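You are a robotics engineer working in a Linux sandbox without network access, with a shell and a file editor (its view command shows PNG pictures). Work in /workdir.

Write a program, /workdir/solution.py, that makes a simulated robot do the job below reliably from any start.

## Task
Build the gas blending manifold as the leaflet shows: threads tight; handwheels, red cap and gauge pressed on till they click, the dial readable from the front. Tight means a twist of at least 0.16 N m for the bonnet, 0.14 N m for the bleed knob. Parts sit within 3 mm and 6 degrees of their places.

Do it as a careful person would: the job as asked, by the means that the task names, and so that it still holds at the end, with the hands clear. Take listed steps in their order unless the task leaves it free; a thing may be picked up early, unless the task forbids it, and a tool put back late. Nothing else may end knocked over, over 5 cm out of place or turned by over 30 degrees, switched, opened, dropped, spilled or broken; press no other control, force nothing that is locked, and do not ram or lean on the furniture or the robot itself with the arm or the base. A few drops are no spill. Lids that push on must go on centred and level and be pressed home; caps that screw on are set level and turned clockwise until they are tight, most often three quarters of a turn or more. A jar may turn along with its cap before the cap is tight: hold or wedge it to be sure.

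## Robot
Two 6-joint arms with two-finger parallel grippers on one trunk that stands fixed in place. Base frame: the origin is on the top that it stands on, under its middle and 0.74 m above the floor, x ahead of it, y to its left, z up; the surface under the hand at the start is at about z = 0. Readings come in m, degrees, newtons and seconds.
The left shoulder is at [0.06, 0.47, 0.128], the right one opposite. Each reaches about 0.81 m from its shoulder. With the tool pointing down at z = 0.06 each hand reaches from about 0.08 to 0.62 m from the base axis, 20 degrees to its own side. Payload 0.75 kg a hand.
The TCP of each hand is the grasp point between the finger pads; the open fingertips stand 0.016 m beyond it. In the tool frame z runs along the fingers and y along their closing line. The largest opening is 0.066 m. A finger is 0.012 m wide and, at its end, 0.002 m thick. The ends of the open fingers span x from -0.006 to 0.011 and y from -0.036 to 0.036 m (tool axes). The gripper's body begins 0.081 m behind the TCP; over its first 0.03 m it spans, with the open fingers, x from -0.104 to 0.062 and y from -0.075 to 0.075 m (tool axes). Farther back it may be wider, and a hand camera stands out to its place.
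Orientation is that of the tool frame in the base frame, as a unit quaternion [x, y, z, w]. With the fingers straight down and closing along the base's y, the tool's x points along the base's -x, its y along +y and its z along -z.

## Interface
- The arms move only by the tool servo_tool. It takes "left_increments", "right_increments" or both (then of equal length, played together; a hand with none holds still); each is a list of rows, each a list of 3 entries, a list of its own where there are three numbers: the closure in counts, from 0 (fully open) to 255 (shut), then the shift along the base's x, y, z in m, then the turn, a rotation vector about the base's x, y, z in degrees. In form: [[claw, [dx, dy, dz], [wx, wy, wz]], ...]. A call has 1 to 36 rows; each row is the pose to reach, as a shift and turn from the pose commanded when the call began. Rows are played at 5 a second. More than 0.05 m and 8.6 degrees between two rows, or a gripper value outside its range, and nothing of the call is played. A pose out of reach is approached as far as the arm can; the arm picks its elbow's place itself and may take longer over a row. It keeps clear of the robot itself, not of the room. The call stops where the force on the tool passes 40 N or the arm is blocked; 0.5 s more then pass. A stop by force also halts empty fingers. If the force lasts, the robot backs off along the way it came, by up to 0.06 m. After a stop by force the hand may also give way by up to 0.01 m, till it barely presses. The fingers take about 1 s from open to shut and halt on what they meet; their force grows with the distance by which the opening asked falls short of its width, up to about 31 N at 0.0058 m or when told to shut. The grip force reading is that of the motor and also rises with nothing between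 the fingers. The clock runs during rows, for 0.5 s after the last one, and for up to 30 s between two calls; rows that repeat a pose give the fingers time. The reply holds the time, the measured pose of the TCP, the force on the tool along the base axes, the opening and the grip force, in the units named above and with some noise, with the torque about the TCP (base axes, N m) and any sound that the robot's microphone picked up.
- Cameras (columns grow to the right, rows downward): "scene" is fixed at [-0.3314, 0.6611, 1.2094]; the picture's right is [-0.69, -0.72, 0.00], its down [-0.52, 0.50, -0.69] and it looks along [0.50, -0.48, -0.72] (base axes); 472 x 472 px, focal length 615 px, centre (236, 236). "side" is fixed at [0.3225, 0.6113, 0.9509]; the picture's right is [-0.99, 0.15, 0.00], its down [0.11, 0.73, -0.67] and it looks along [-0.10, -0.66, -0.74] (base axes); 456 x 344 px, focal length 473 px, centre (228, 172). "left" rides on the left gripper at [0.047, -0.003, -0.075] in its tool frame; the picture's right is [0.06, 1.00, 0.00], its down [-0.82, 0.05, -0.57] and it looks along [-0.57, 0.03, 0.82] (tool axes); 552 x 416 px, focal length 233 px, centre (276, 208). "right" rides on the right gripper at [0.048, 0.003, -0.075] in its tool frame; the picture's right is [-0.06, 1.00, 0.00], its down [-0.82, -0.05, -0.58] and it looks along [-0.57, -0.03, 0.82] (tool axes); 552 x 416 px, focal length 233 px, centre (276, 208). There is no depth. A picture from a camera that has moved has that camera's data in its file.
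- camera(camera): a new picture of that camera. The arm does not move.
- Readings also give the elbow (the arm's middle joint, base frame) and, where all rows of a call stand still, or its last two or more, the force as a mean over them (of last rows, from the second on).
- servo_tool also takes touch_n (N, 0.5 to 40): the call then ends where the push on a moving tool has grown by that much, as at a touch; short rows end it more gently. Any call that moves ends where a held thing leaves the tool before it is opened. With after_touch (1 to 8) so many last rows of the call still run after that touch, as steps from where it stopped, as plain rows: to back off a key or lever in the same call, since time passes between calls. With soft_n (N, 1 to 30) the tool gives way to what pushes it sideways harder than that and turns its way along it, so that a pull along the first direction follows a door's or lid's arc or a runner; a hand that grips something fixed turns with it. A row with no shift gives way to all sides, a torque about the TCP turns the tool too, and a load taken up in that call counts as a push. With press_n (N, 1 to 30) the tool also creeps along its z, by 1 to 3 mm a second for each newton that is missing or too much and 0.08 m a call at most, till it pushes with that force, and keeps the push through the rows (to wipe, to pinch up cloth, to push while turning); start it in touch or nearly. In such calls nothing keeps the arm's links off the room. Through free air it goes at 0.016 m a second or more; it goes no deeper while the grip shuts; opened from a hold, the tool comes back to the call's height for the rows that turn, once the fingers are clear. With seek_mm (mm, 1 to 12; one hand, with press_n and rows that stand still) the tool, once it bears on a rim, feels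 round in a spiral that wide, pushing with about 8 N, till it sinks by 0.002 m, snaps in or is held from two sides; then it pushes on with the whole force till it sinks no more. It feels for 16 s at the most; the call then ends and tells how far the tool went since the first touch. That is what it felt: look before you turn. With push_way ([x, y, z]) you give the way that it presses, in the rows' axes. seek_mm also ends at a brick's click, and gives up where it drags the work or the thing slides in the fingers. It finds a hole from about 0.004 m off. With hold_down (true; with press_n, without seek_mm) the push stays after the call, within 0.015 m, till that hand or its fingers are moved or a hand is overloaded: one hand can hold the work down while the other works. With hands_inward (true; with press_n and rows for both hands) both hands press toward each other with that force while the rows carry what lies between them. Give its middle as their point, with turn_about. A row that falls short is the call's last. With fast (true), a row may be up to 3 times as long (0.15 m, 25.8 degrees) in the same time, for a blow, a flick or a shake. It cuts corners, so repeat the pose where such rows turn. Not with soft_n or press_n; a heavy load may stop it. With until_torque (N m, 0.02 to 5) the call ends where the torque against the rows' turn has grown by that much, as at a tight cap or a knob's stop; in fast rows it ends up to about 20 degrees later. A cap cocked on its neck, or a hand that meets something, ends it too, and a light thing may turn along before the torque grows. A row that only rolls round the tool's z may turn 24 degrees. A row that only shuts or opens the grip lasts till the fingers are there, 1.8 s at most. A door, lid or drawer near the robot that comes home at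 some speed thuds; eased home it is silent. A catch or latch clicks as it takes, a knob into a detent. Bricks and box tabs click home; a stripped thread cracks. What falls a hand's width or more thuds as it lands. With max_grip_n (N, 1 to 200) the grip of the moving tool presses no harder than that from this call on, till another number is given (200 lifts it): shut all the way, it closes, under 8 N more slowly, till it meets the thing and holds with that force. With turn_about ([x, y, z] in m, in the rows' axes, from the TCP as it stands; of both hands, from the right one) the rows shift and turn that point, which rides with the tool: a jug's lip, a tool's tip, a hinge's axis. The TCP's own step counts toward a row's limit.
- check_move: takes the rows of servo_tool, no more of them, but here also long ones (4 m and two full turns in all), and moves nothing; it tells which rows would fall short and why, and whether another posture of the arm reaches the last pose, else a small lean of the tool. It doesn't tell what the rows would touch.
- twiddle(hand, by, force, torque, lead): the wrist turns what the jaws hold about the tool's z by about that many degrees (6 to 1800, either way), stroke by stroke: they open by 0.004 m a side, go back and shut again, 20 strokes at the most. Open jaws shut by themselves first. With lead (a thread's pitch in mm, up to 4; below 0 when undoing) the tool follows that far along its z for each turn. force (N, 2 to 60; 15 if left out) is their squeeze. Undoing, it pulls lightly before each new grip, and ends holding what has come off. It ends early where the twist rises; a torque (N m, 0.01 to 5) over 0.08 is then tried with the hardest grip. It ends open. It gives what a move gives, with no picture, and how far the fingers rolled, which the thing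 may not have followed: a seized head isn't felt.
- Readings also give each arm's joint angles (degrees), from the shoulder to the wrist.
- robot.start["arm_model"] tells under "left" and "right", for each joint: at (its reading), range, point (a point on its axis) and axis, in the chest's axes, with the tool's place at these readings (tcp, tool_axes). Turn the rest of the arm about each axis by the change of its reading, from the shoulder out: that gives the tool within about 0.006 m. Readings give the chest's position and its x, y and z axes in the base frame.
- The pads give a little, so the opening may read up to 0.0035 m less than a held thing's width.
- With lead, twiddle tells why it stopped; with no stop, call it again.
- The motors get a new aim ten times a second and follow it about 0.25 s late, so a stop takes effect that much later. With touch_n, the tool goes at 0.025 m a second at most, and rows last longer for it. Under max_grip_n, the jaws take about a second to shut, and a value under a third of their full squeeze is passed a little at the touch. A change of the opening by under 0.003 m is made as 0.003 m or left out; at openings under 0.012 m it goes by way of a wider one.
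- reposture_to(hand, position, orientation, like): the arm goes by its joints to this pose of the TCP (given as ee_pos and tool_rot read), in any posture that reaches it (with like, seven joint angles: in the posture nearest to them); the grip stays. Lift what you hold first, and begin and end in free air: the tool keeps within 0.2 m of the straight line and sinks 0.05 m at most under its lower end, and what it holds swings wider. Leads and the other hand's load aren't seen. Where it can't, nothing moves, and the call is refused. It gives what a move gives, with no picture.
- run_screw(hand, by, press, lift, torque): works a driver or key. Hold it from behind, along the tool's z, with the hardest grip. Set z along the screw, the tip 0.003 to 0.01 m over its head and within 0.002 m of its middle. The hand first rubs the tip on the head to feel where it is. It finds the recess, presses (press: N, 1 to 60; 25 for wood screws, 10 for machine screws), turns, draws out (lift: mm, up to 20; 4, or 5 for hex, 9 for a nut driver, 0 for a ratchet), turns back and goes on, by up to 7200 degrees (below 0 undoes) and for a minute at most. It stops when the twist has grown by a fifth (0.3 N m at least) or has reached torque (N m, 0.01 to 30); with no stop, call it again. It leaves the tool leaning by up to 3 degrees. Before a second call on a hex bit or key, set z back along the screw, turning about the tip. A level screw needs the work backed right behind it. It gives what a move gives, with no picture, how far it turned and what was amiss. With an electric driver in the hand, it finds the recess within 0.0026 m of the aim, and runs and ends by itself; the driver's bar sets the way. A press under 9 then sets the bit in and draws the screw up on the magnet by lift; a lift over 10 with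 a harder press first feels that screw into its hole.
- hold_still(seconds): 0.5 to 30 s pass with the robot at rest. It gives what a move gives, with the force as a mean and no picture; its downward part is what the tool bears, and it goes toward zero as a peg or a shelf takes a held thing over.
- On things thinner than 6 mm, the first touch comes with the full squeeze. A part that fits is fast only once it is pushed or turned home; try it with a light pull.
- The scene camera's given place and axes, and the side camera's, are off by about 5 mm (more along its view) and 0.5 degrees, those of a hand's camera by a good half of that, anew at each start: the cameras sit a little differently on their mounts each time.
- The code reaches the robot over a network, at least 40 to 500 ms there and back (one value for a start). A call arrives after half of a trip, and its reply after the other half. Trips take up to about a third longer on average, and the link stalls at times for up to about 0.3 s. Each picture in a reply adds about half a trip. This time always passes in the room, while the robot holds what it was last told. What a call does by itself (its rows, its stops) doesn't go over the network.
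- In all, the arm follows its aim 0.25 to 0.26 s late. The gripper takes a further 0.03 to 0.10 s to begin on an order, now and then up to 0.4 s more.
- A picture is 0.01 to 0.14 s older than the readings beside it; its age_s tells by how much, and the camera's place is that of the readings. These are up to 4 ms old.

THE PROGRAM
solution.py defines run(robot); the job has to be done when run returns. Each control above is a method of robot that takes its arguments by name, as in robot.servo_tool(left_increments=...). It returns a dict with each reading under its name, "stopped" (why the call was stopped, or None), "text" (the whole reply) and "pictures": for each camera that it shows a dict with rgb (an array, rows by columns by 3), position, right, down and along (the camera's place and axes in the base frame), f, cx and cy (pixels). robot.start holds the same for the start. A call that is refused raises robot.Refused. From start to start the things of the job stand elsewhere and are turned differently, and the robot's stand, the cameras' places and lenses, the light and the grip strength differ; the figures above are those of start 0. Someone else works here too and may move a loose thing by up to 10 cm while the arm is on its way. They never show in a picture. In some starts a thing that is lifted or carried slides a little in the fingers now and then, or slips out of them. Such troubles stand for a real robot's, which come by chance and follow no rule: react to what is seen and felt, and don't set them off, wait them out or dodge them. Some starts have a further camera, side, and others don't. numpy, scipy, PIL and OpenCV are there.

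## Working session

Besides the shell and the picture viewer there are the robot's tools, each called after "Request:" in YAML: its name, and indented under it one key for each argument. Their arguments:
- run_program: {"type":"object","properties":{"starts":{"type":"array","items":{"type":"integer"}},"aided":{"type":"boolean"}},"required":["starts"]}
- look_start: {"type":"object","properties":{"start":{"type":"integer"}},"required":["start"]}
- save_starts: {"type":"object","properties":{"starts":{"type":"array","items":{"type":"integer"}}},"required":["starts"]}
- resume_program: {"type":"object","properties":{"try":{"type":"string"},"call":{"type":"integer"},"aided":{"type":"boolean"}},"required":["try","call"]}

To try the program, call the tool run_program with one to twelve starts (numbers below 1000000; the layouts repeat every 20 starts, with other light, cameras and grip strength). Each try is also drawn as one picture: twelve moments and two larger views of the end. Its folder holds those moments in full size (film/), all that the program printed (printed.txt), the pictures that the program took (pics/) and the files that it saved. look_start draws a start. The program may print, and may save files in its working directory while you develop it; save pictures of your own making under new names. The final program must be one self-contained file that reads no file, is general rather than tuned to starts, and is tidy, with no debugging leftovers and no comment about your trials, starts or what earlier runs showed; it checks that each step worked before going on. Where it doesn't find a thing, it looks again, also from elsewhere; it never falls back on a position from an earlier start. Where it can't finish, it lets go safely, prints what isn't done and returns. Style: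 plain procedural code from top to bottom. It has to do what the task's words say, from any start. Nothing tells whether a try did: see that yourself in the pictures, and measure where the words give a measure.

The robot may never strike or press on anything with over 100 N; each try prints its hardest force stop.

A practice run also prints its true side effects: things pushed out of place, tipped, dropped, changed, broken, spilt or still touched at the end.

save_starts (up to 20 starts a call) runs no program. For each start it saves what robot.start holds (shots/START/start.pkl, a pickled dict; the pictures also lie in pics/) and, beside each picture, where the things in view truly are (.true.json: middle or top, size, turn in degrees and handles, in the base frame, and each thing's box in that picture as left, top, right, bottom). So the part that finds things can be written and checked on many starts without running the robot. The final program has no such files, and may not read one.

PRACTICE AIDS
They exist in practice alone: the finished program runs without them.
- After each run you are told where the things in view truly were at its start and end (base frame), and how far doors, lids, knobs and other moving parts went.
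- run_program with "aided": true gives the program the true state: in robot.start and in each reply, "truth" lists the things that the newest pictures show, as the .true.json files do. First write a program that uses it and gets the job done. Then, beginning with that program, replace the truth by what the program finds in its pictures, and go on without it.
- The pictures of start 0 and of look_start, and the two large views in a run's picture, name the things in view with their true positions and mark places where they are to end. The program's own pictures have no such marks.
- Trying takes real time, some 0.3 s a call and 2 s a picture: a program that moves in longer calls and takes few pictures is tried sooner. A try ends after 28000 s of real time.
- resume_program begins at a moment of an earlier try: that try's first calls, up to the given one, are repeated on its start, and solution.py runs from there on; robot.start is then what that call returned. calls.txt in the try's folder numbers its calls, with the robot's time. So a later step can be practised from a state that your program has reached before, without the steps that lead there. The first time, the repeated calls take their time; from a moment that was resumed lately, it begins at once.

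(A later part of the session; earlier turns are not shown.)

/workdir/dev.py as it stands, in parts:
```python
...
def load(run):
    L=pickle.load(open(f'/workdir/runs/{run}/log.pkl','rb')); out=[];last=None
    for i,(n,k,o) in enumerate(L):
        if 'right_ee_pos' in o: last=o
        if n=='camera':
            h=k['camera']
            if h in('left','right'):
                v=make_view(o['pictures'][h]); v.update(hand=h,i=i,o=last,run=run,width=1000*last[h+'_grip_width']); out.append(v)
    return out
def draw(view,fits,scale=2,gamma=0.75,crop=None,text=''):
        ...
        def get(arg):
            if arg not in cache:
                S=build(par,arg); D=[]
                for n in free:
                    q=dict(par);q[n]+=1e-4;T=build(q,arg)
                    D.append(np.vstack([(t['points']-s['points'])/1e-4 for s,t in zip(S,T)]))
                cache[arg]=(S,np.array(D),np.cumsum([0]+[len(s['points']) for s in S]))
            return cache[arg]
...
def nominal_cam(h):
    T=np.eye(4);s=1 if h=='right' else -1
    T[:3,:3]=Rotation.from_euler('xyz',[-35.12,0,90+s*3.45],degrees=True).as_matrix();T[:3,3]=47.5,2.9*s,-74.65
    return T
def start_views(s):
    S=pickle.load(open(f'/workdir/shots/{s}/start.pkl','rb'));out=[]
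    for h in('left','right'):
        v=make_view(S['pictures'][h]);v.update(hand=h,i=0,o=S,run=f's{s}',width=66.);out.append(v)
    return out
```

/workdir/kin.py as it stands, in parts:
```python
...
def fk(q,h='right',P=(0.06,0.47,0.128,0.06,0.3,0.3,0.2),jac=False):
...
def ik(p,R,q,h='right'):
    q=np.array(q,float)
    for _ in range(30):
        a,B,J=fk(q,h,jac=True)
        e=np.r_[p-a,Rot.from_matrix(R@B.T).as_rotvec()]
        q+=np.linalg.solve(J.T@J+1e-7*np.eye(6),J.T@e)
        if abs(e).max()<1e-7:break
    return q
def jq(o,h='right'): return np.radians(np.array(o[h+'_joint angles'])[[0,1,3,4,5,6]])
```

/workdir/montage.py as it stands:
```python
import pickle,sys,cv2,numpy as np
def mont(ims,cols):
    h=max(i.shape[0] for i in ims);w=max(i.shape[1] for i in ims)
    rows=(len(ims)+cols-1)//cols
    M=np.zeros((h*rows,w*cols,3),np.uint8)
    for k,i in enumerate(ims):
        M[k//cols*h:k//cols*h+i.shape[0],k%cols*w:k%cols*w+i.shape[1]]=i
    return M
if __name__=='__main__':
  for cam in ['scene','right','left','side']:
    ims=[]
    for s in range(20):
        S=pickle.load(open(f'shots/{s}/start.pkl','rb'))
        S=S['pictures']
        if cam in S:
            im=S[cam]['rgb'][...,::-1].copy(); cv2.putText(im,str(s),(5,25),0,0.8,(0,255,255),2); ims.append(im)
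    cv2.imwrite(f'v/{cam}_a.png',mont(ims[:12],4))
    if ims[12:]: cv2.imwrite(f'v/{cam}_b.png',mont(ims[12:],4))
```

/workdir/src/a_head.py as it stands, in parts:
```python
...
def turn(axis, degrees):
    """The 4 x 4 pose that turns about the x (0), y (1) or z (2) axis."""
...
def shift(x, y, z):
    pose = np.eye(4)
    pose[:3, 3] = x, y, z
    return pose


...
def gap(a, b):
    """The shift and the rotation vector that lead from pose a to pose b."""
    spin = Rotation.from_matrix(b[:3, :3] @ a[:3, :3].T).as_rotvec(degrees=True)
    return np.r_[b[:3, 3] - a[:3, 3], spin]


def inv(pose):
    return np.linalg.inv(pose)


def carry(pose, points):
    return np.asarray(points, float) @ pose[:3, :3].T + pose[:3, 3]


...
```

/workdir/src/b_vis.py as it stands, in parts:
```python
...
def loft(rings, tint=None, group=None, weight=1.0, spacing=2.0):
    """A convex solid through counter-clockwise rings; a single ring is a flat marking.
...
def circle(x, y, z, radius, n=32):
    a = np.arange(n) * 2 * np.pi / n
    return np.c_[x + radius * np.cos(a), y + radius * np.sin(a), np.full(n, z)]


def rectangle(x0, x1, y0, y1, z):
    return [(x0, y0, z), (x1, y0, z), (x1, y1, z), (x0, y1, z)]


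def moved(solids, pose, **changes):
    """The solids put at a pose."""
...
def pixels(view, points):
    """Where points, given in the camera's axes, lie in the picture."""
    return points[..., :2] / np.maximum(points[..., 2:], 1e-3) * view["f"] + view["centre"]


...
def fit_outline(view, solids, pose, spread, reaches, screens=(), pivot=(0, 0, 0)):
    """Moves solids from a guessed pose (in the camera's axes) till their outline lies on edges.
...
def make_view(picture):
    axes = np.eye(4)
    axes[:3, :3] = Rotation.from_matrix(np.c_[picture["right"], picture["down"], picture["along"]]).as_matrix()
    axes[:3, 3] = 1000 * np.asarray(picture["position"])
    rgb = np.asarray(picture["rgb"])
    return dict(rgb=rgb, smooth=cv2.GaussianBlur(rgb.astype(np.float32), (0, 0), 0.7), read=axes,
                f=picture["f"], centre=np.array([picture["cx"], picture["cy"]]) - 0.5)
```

View /workdir/v/a.png

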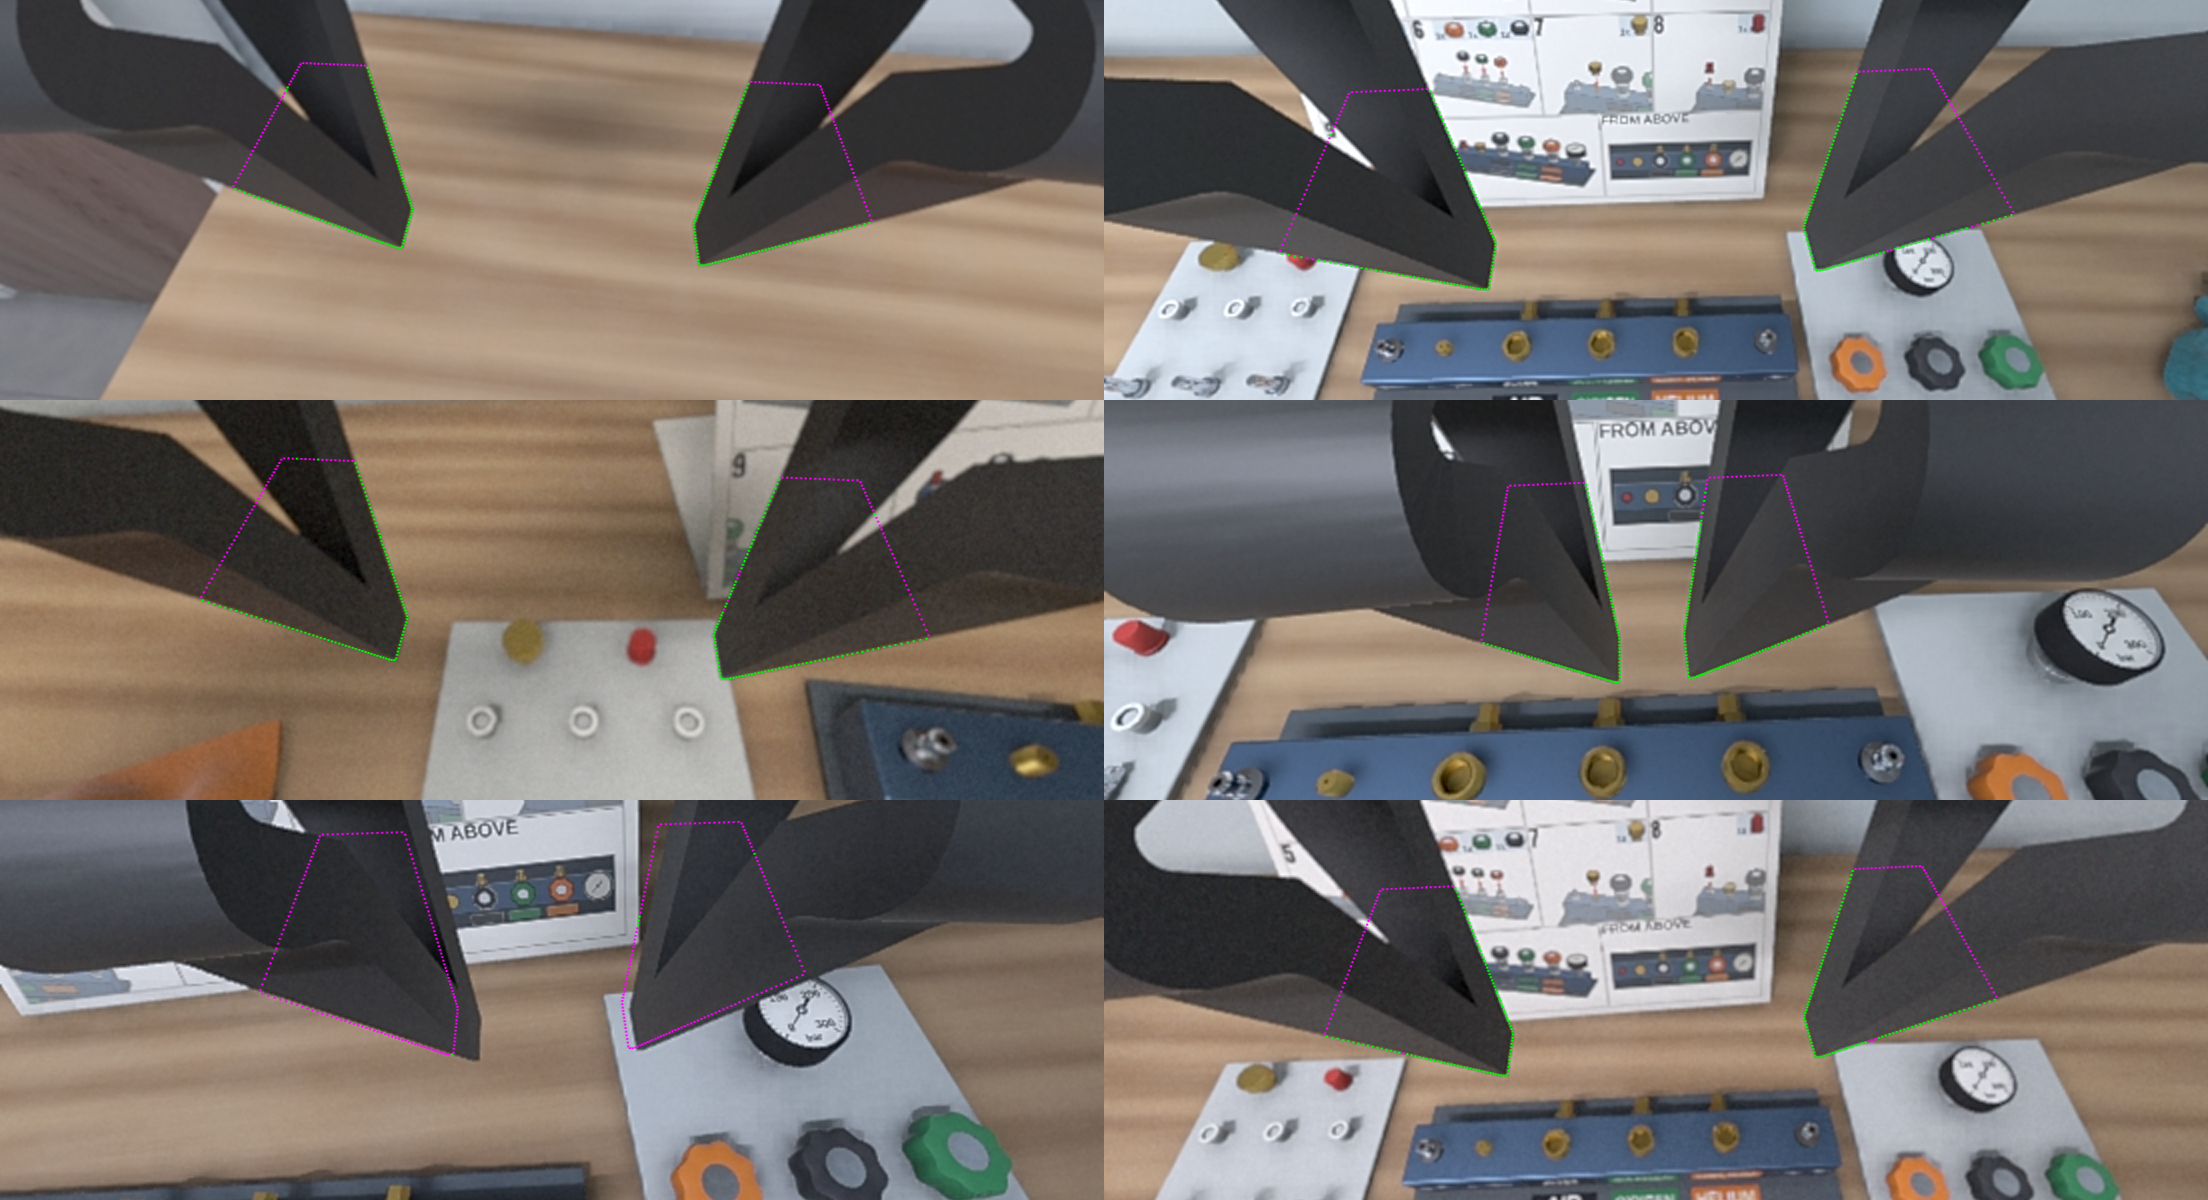

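```bash
cd /workdir; cat > t6.py <<'E'
from dev import *
def ortho(v,T,z,x0,x1,y0,y1,s):
    xs=np.arange(x1,x0,-1/s);ys=np.arange(y1,y0,-1/s)
    X=np.stack(np.broadcast_arrays(xs[:,None],ys[None],z),-1)
    im=cv2.remap(v['rgb'][...,::-1].copy(),pixels(v,carry(inv(T),X)).astype(np.float32),None,cv2.INTER_CUBIC)
    for x in range(int(np.ceil(x0/20)*20),x1,20): cv2.line(im,(0,int((x1-x)*s)),(14,int((x1-x)*s)),(0,255,255)); cv2.putText(im,str(x),(16,int((x1-x)*s)+4),0,.35,(0,255,255))
    for y in range(int(np.ceil(y0/20)*20),y1,20): cv2.line(im,(int((y1-y)*s),0),(int((y1-y)*s),14),(0,255,255)); cv2.putText(im,str(y),(int((y1-y)*s)-12,26),0,.35,(0,255,255))
    return im
S=pickle.load(open('shots/6/start.pkl','rb'));v=make_view(S['pictures']['scene'])
cv2.imwrite('v/a.png',ortho(v,v['read'],8,190,460,-660,160,2.4))
E
python3 t6.py
```

```text
(no output)
```

View /workdir/v/a.png

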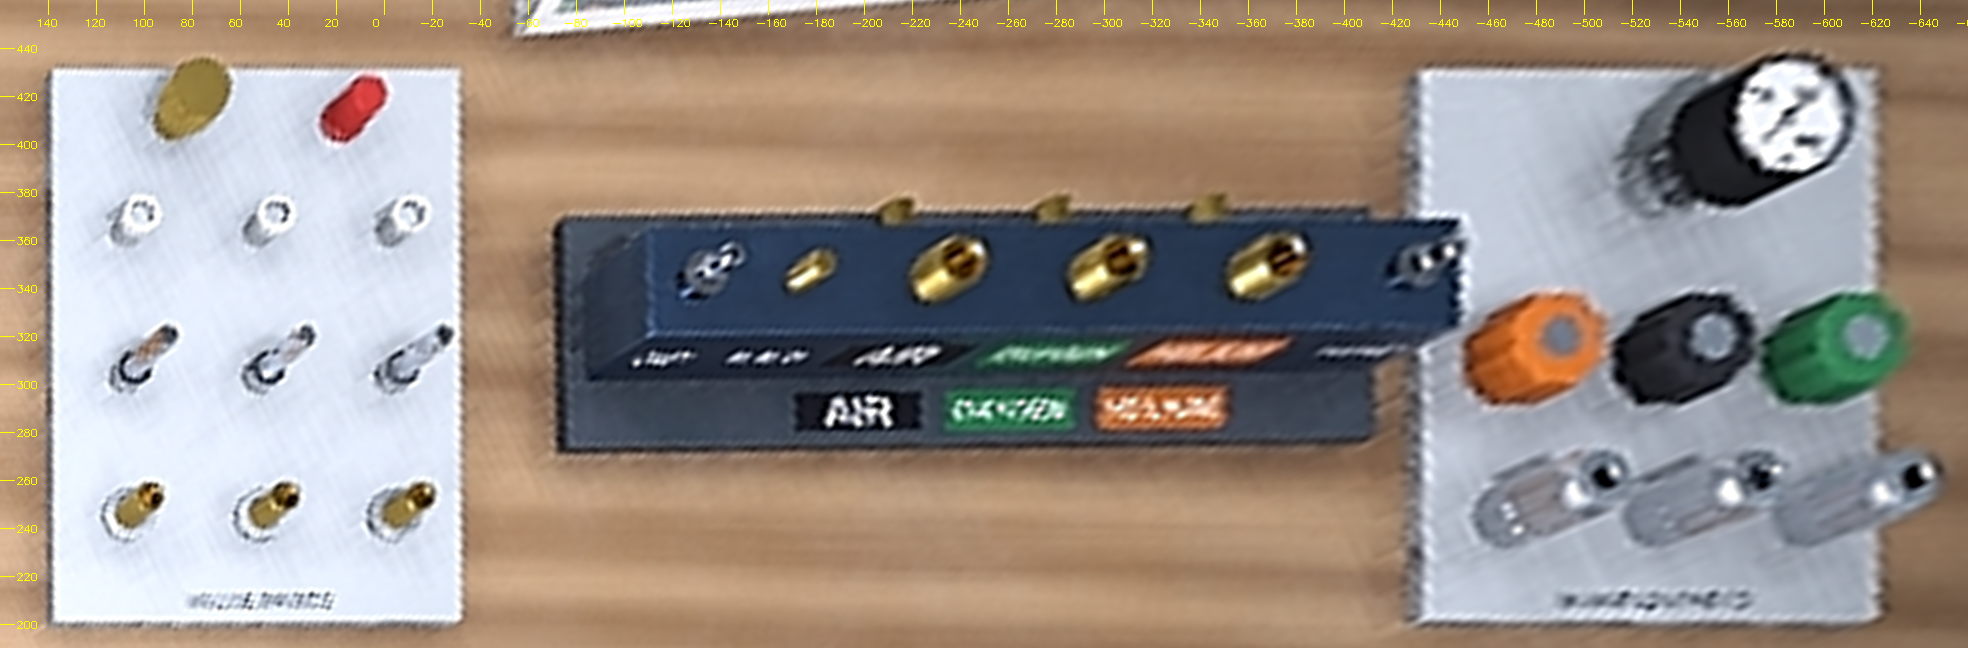

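```bash
cd /workdir; cat > models.py <<'E'
from dev import *
from scipy.spatial import ConvexHull
DARK=(-1/3,-1/3,-1/3); LIGHT=(1/3,1/3,1/3); ANY=(0,0,0)
COOL=(-1,0,1); BRASS=(0.5,0.5,-1); GREEN=(-1,1,0); ORANGE=(1,0,-1); RED=(1,-0.7,-0.3); BLUE=(-1,-0.3,1.3)
FP=dict(x0=-0.3,z0=16.,x1=9.7,y0=0,y1=0,t=1.0,xa=-22.7,xb=21.7,yi=6.2,yo=29)
def finger_rings(p,w,ts):
    a=np.array([(p['x0'],p['y0'],p['z0']),(p['x1'],p['y1'],16),(p['x1'],p['t'],16),(p['x0'],p['t'],p['z0'])])
    b=np.array([(p['xa'],p['yi'],-45),(p['xb'],p['yi'],-45),(p['xb'],p['yo'],-45),(p['xa'],p['yo'],-45)])
    return np.array([a+t*(b-a)+[0,w/2,0] for t in ts])
def fingers(p,w):
    out=[]
    for s in(1,-1):
        S=loft((finger_rings(p,w,(0.55,0))*[1,s,1])[:,::s],DARK,'fingers',spacing=0.8)
        S['weights']=S['weights']*(S['points'][:,2]>-16)
        out.append(S)
    return out
def screens(w):
    out=[]
    for s in(1,-1):
        out.append(loft((finger_rings(FP,w,(1.3,0))*[1,s,1])[:,::s],spacing=100))
        r=np.array([rectangle(-25,31,w/2+5,w/2+60,-70),rectangle(-25,31,w/2+5,w/2+60,-46)])
        out.append(loft((r*[1,s,1])[:,::s],spacing=100))
    return out
def lathe(x,y,z,prof,tint,group=None,weight=1.0,n=32,spacing=1.0): return loft([circle(x,y,z+h,r,n) for r,h in prof],tint,group,weight,spacing)
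def box(x0,x1,y0,y1,z0,z1,tint,**k): return loft([rectangle(x0,x1,y0,y1,z0),rectangle(x0,x1,y0,y1,z1)],tint,**k)
BP=dict(px=48,py=168,pz=10,bx=22,by=160,bz=48,lx0=-43,lx1=-27,lw=26,lwa=26,ly=-16,ls=63,vy=-16,vs=63,vx=0,vr=10,vr2=8.8,vz=60,vc=1.2,bore=7,bly=102,blr=4.5,blz=60,blr2=3.3,blc=1.2,oy=143,gy=-142,nr=9,nz=52,nr2=4.3,nz2=65,nr3=3.5,fz0=20,fz1=36,fx=-22.2,fw=26,pz0=0,lz=0)
def block(p,arg=None):
    S=[box(-p['px'],p['px'],-p['py'],p['py'],p['pz0'],p['pz'],COOL,weight=0.5),box(-p['bx'],p['bx'],-p['by'],p['by'],p['pz'],p['bz'],BLUE,weight=0.5)]
    S[1]['weights']=S[1]['weights']*(S[1]['points'][:,2]>p['bz']-0.1)*(S[1]['points'][:,0]>-p['bx']+0.1)
    for k,t in ((1,DARK),(0,GREEN),(-1,ORANGE)):
        y=p['ly']+k*p['ls'];w=p['lwa'] if k==1 else p['lw']
        S.append(loft([rectangle(p['lx0'],p['lx1'],y-w,y+w,p['pz']+0.1)],t,spacing=1.5))
        if k<1: S.append(loft([[(p['fx'],y+p['fw'],p['fz0']),(p['fx'],y-p['fw'],p['fz0']),(p['fx'],y-p['fw'],p['fz1']),(p['fx'],y+p['fw'],p['fz1'])]],t,weight=0.3,spacing=1.5))
        y=p['vy']+k*p['vs']
        S.append(lathe(p['vx'],y,0,[(p['vr'],p['bz']),(p['vr'],p['vz']-p['vc']),(p['vr2'],p['vz'])],BRASS))
    S.append(lathe(p['vx'],p['bly'],0,[(p['blr'],p['bz']),(p['blr'],p['blz']-p['blc']),(p['blr2'],p['blz'])],BRASS))
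    for y in(p['oy'],p['gy']):
        S.append(lathe(p['vx'],y,0,[(p['nr'],p['bz']),(p['nr'],p['nz'])],ANY,y>0,0.3))
        S.append(lathe(p['vx'],y,0,[(p['nr2'],p['nz']),(p['nr2'],p['nz2']-1),(p['nr3'],p['nz2'])],ANY,y>0,0.3))
    return S
MP=dict(mx0=-115,mx1=115,my=85,my2=95,mz=8,mz0=0,seat_r=6,seat_h=19,seat_r2=5.5,nest_r=10.5,nest_h=3,stem_r=4.5,stem_h=33,fl_r=7,fl0=6,fl1=9,pack_r=7.5,pack0=9,pack1=14,pack_in=5,knob_r=12,knob0=9,knob1=22,neck_r=7.5,cap_r=7.5,cap_r2=7,cap_h=18,lip_r=8.5,lip_h=2,
 bon_r=13,bon_h=34,bon_r2=10,bon_c=3,bon_hole=5,wh_r=20,wh_v=17.5,wh_h=20,wh_c=2,wh_d=8,ga_x=70,ga_r=25,ga0=24,ga1=44,ga_n=10,ga_d=22.5,knob_x=94,cap_x=94,knob_y=35,cap_y=-35,mzt=8)
def part(p,kind,x=0,y=0,z=0):
    g=(kind,x,y)
    if kind=='seat': return [lathe(x,y,z,[(p['seat_r'],0),(p['seat_r'],p['seat_h']-0.5),(p['seat_r2'],p['seat_h'])],BRASS)]
    if kind=='stem': return [lathe(x,y,z,[(p['stem_r'],p['fl1']),(p['stem_r'],p['stem_h'])],ANY,g,0.5),lathe(x,y,z,[(p['fl_r'],p['fl0']),(p['fl_r'],p['fl1'])],ANY,g,0.5)]
    if kind=='packing': return [lathe(x,y,z,[(p['pack_r'],p['pack0']),(p['pack_r'],p['pack1'])],ANY,g,0.5),loft([circle(x,y,z+p['pack1']+0.05,p['pack_in'])],DARK,weight=0.5,spacing=1.)]
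    if kind=='knob': return [lathe(x,y,z,[(p['knob_r'],p['knob0']),(p['knob_r'],p['knob1'])],BRASS,g),lathe(x,y,z,[(p['neck_r'],0),(p['neck_r'],p['knob0'])],BRASS,g)]
    if kind=='cap': return [lathe(x,y,z,[(p['cap_r'],p['lip_h']),(p['cap_r'],p['cap_h']-1),(p['cap_r2'],p['cap_h'])],RED,g),lathe(x,y,z,[(p['lip_r'],0),(p['lip_r'],p['lip_h'])],RED,g)]
    if kind=='bonnet': return [lathe(x,y,z,[(p['bon_r'],0),(p['bon_r'],p['bon_h']-p['bon_c']),(p['bon_r2'],p['bon_h'])],ANY,g,0.5),loft([circle(x,y,z+p['bon_h']+0.05,p['bon_hole'])],DARK,spacing=1.)]
    if kind=='gauge': return [lathe(x,y,z,[(p['ga_r'],p['ga0']),(p['ga_r'],p['ga1'])],DARK,g,n=48),lathe(x,y,z,[(p['ga_n'],0),(p['ga_n'],p['ga0'])],ANY,g,0.3),loft([circle(x,y,z+p['ga1']+0.05,p['ga_d'],48)],LIGHT,spacing=1.)]
    t=dict(black=DARK,green=GREEN,orange=ORANGE)[kind]
    return [lathe(x,y,z,[(p['wh_r']-p['wh_c'],0),(p['wh_r'],p['wh_c']),(p['wh_r'],p['wh_h']-p['wh_c']),(p['wh_r']-p['wh_c'],p['wh_h'])],t,g,0.3),loft([circle(x,y,z+p['wh_h']+0.05,p['wh_d'])],ANY if kind=='black' else tuple(-np.array(t)),spacing=1.)]
def mat(p,which):
    my=p['my'] if which=='valve' else p['my2']
    S=[box(p['mx0'],p['mx1'],-my,my,p['mz0'],p['mzt'],(-0.6,0,1),weight=0.7)];z=p['mz']
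    if which=='valve':
        for y in(-55,0,55):
            S+=part(p,'seat',-70,y,z)+part(p,'stem',-12,y,z)+part(p,'packing',48,y,z)
            S+=[lathe(-70,y,z,[(p['nest_r'],0),(p['nest_r'],p['nest_h'])],None)]
        S+=part(p,'knob',p['knob_x'],p['knob_y'],z)+part(p,'cap',p['cap_x'],p['cap_y'],z)
    else:
        for y,c in((62,'orange'),(0,'black'),(-62,'green')): S+=part(p,'bonnet',-70,y,z)+part(p,c,-6,y,z)
        S+=part(p,'gauge',p['ga_x'],0,z)
    return S
def multi(view,S,pose,starts,spread,reaches,screens=(),pivot=(0,0,0)):
    F=[fit_outline(view,S,T,spread,reaches,screens,pivot) for T in starts]
    return max(F,key=lambda f:f['share']*f['length'])
def calib(v):
    T=inv(nominal_cam(v['hand']));S=fingers(FP,v['width'])
    f=multi(v,S,T,[T@shift(x,y,0) for x in(-4,0,4) for y in(-4,0,4)],(5,5,5,.01,.01,.01),(12,6,3))
    return f
E
cat > t7.py <<'E'
from models import *
import json,time
from kin import fk,ik,jq
cams={}
for s in range(20):
    for v in start_views(s):
        f=calib(v);cams[s,v['hand']]=f['pose']
        if f['share']<0.75: print(s,v['hand'],f['share'])
for h in('left','right'):
    A=np.array([gap(nominal_cam(h),inv(cams[s,h])) for s in range(20)]);print(h,A.mean(0),A.std(0))
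items=[];dqs={}
for s in (0,1,2,5,9,10,13):
    b=[t for t in json.load(open(f'shots/{s}/pics/000_side.true.json'))['things'] if t['name']=='manifold block'][0]
    W=dict(block=shift(1000*b['centre'][0],1000*b['centre'][1],0)@turn(2,b['yaw']+90),valve=shift(318,45,0),other=shift(318,-535,0))
    M=dict(block=block(BP),valve=mat(MP,'valve'),other=mat(MP,'other'))
    dq={}
    for v in load('003_start0' if s==0 else f'005_start{s}'):
        h=v['hand'];tool=v['read']@inv(nominal_cam(h));q=ik(tool[:3,3]/1000,tool[:3,:3],jq(v['o'],h),h)
        y=tool[1,3];o='valve' if y>-60 else 'other' if y<-440 else 'block'
        if s==0 and (v['i'] in(62,75,78,36,38,40,42) or (o=='valve' and v['i']>46)): continue
        def cam(dq):
            p,R=fk(q+dq,h);T=np.eye(4);T[:3,:3]=R;T[:3,3]=p*1000;return T@inv(cams[s,h])
        sc=moved(screens(v['width']),cams[s,h])
        T=inv(cam(dq.get(h,np.zeros(6))))@W[o];t0=time.time()
        g=(-4,-2,0,2,4) if h not in dq else (0,)
        st=[turn(0,a)@turn(1,b)@T for a in g for b in g]
        f=multi(v,M[o],T,st,(10,10,5,2,2,3),(16,8,4,3),sc)
        if f['share']<0.45: f=multi(v,M[o],T,[turn(0,a)@turn(1,b)@T for a in(-2,0,2) for b in(-2,0,2)],(10,10,5,2,2,3),(16,8,4,3),sc)
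        tt=W[o]@inv(f['pose'])@cams[s,h]
        if f['share']>0.4 and not(s==0 and v['i']>70): dq[h]=ik(tt[:3,3]/1000,tt[:3,:3],q,h)-q
        items.append(dict(view=v,pose=f['pose'],screens=sc,arg=o,fit=f,q=q,s=s,W=W[o],cam=cams[s,h]))
        if s in(1,2):print(s,v['i'],h,o,round(f['share'],2),int(f['length']),gap(tool,tt),round(time.time()-t0,2))
pickle.dump((items,cams),open('items.pkl','wb'))
I=[i for i in items if i['s']==1]
cv2.imwrite('v/a.png',mont([draw(i['view'],[i['fit']],1) for i in I[:20]],4))
E
python3 t7.py
```

```text
1 right 0.5522794330169302
2 right 0.5781994659036533
5 right 0.7242253641940152
6 right 0.5576276858384454
7 left 0.5373268928944175
7 right 0.5079156507413536
8 right 0.6712939613815468
9 left 0.6327899118953122
9 right 0.7465247815882343
10 left 0.7403547762845605
11 left 0.6703219986586162
14 right 0.47016913260399157
15 right 0.586495523630961
16 left 0.7360734650825839
16 right 0.6859334083010081
18 left 0.6396596721132715
19 right 0.7082347166603479
left [ 0.85  0.18 -0.11  0.   -0.   -0.  ] [2.23 1.61 3.31 0.   0.   0.  ]
right [ 0.44  0.1  -0.79 -0.    0.    0.  ] [2.47 1.79 2.14 0.   0.   0.  ]
1 2 right block 0.57 821 [-1.15 -6.57  2.14  2.22  4.69 -3.59] 3.1
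1 4 right block 0.58 607 [-1.13 -1.69  2.6   2.27  3.78 -5.65] 0.09
1 6 right block 0.56 679 [-0.58 -5.54  3.25  1.25  4.29 -5.51] 0.09
1 8 right block 0.57 527 [ 0.27 -7.97  5.97  1.48  4.16 -5.26] 0.08
1 10 right block 0.48 208 [ 3.69 -8.72  0.28  0.86  5.09 -6.26] 0.05
1 12 right block 0.56 453 [ 1.6  -4.64  0.62  2.45  4.67 -5.77] 0.08
1 14 right block 0.49 615 [-2.11 -0.02  2.91  2.75  3.53 -5.61] 0.1
1 16 right block 0.45 375 [-1.51 -4.04  3.27  1.58  4.07 -5.42] 0.63
1 18 right valve 0.3 610 [  4.36 -10.95   3.45   0.55   6.1   -4.02] 1.1
1 20 right valve 0.42 428 [ 4.86 -9.62  1.68 -0.51  5.14 -5.01] 0.93
1 22 right valve 0.37 508 [  7.03 -10.66  -0.58   0.62   5.59  -4.95] 0.92
1 24 right valve 0.39 345 [  8.3  -10.13  -0.78   1.31   6.17  -4.07] 0.7
1 27 right other 0.45 956 [ 3.48  6.61  2.42  4.66  0.68 -4.23] 0.11
1 29 right other 0.39 859 [ 4.52  6.66  3.6   4.08  1.76 -5.57] 1.13
1 31 right other 0.42 640 [ 3.23  4.94  1.29  3.51  2.27 -5.72] 1.99
1 33 right other 0.43 513 [ 4.38  4.01  1.96  4.11  0.92 -5.52] 1.39
1 36 right block 0.54 664 [-2.1   2.74  5.13  2.89  2.88 -4.39] 0.11
1 38 right block 0.55 663 [-1.83  2.81  5.23  2.87  2.93 -4.38] 0.11
1 40 left valve 0.46 620 [ 3.06 -0.36  2.73 -1.64  2.12 -1.16] 4.19
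1 42 left valve 0.44 570 [-0.84 -1.66  3.07 -1.3   1.6  -0.46] 1.61
1 44 left valve 0.46 535 [-0.51 -1.52  2.69 -1.47  1.57 -0.62] 0.21
1 46 left valve 0.45 315 [ 0.88 -1.35  1.75 -1.41  2.33 -0.43] 1.49
1 48 left valve 0.52 264 [ 0.37 -1.34  2.1  -1.52  1.71 -0.66] 0.16
2 3 right block 0.57 783 [-1.16 -1.45  1.47  2.31 -0.23 -2.7 ] 5.12
2 5 right block 0.49 463 [-0.01  0.75  1.34  1.6  -0.75 -3.09] 0.17
2 7 right block 0.53 757 [-1.18  1.19  2.57  2.04 -0.23 -3.06] 0.23
2 9 right block 0.51 554 [-1.69  1.26  4.6   2.65 -0.12 -3.  ] 0.21
2 11 right block 0.46 206 [-1.32  1.78  4.46  2.58  1.1  -3.02] 0.13
2 13 right block 0.56 384 [-1.07  1.5   5.54  1.4  -0.19 -2.96] 0.16
2 15 right block 0.53 503 [-1.62  1.6   1.46  1.45 -0.9  -3.15] 0.22
2 17 right block 0.44 382 [-3.13  2.66  2.18  1.77 -0.39 -3.04] 1.53
2 19 right valve 0.31 616 [ 0.36  0.04  6.99  2.62  2.39 -2.47] 2.03
2 21 right valve 0.4 419 [-2.54  3.68  6.37  2.33  1.84 -2.88] 2.11
2 23 right valve 0.41 419 [-1.04  2.78  6.19  2.82  2.06 -2.5 ] 2.22
2 25 right valve 0.4 288 [-1.05  2.27  6.69  3.26  2.1  -2.3 ] 1.43
2 28 right other 0.46 945 [ 0.75 -0.87  1.52  0.42 -1.75 -2.74] 0.29
2 30 right other 0.37 850 [ 0.74 -1.88  2.76  0.02 -0.74 -3.04] 1.56
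2 32 right other 0.37 690 [ 1.44  0.29  0.79  0.41 -1.16 -2.9 ] 1.59
2 34 right other 0.43 508 [ 2.55 -1.48  1.19  0.37 -1.78 -3.01] 0.8
2 37 right block 0.49 431 [ 0.71  0.14 -0.17  1.47 -0.97 -2.76] 0.07
2 39 right block 0.48 429 [ 0.47  0.19  0.04  1.44 -1.02 -2.77] 0.08
2 41 left valve 0.53 671 [ 2.04  2.88  3.23 -2.    3.28 -4.57] 4.88
2 43 left valve 0.5 578 [-1.14  0.95  3.22 -1.5   2.8  -3.09] 2.29
2 45 left valve 0.49 563 [-0.36  1.34  2.87 -1.76  2.92 -3.46] 0.29
2 47 left valve 0.51 303 [ 0.72  0.94  2.25 -1.83  3.63 -3.36] 0.15
2 49 left valve 0.54 237 [-0.07  1.66  2.32 -2.2   2.75 -3.49] 0.09
```

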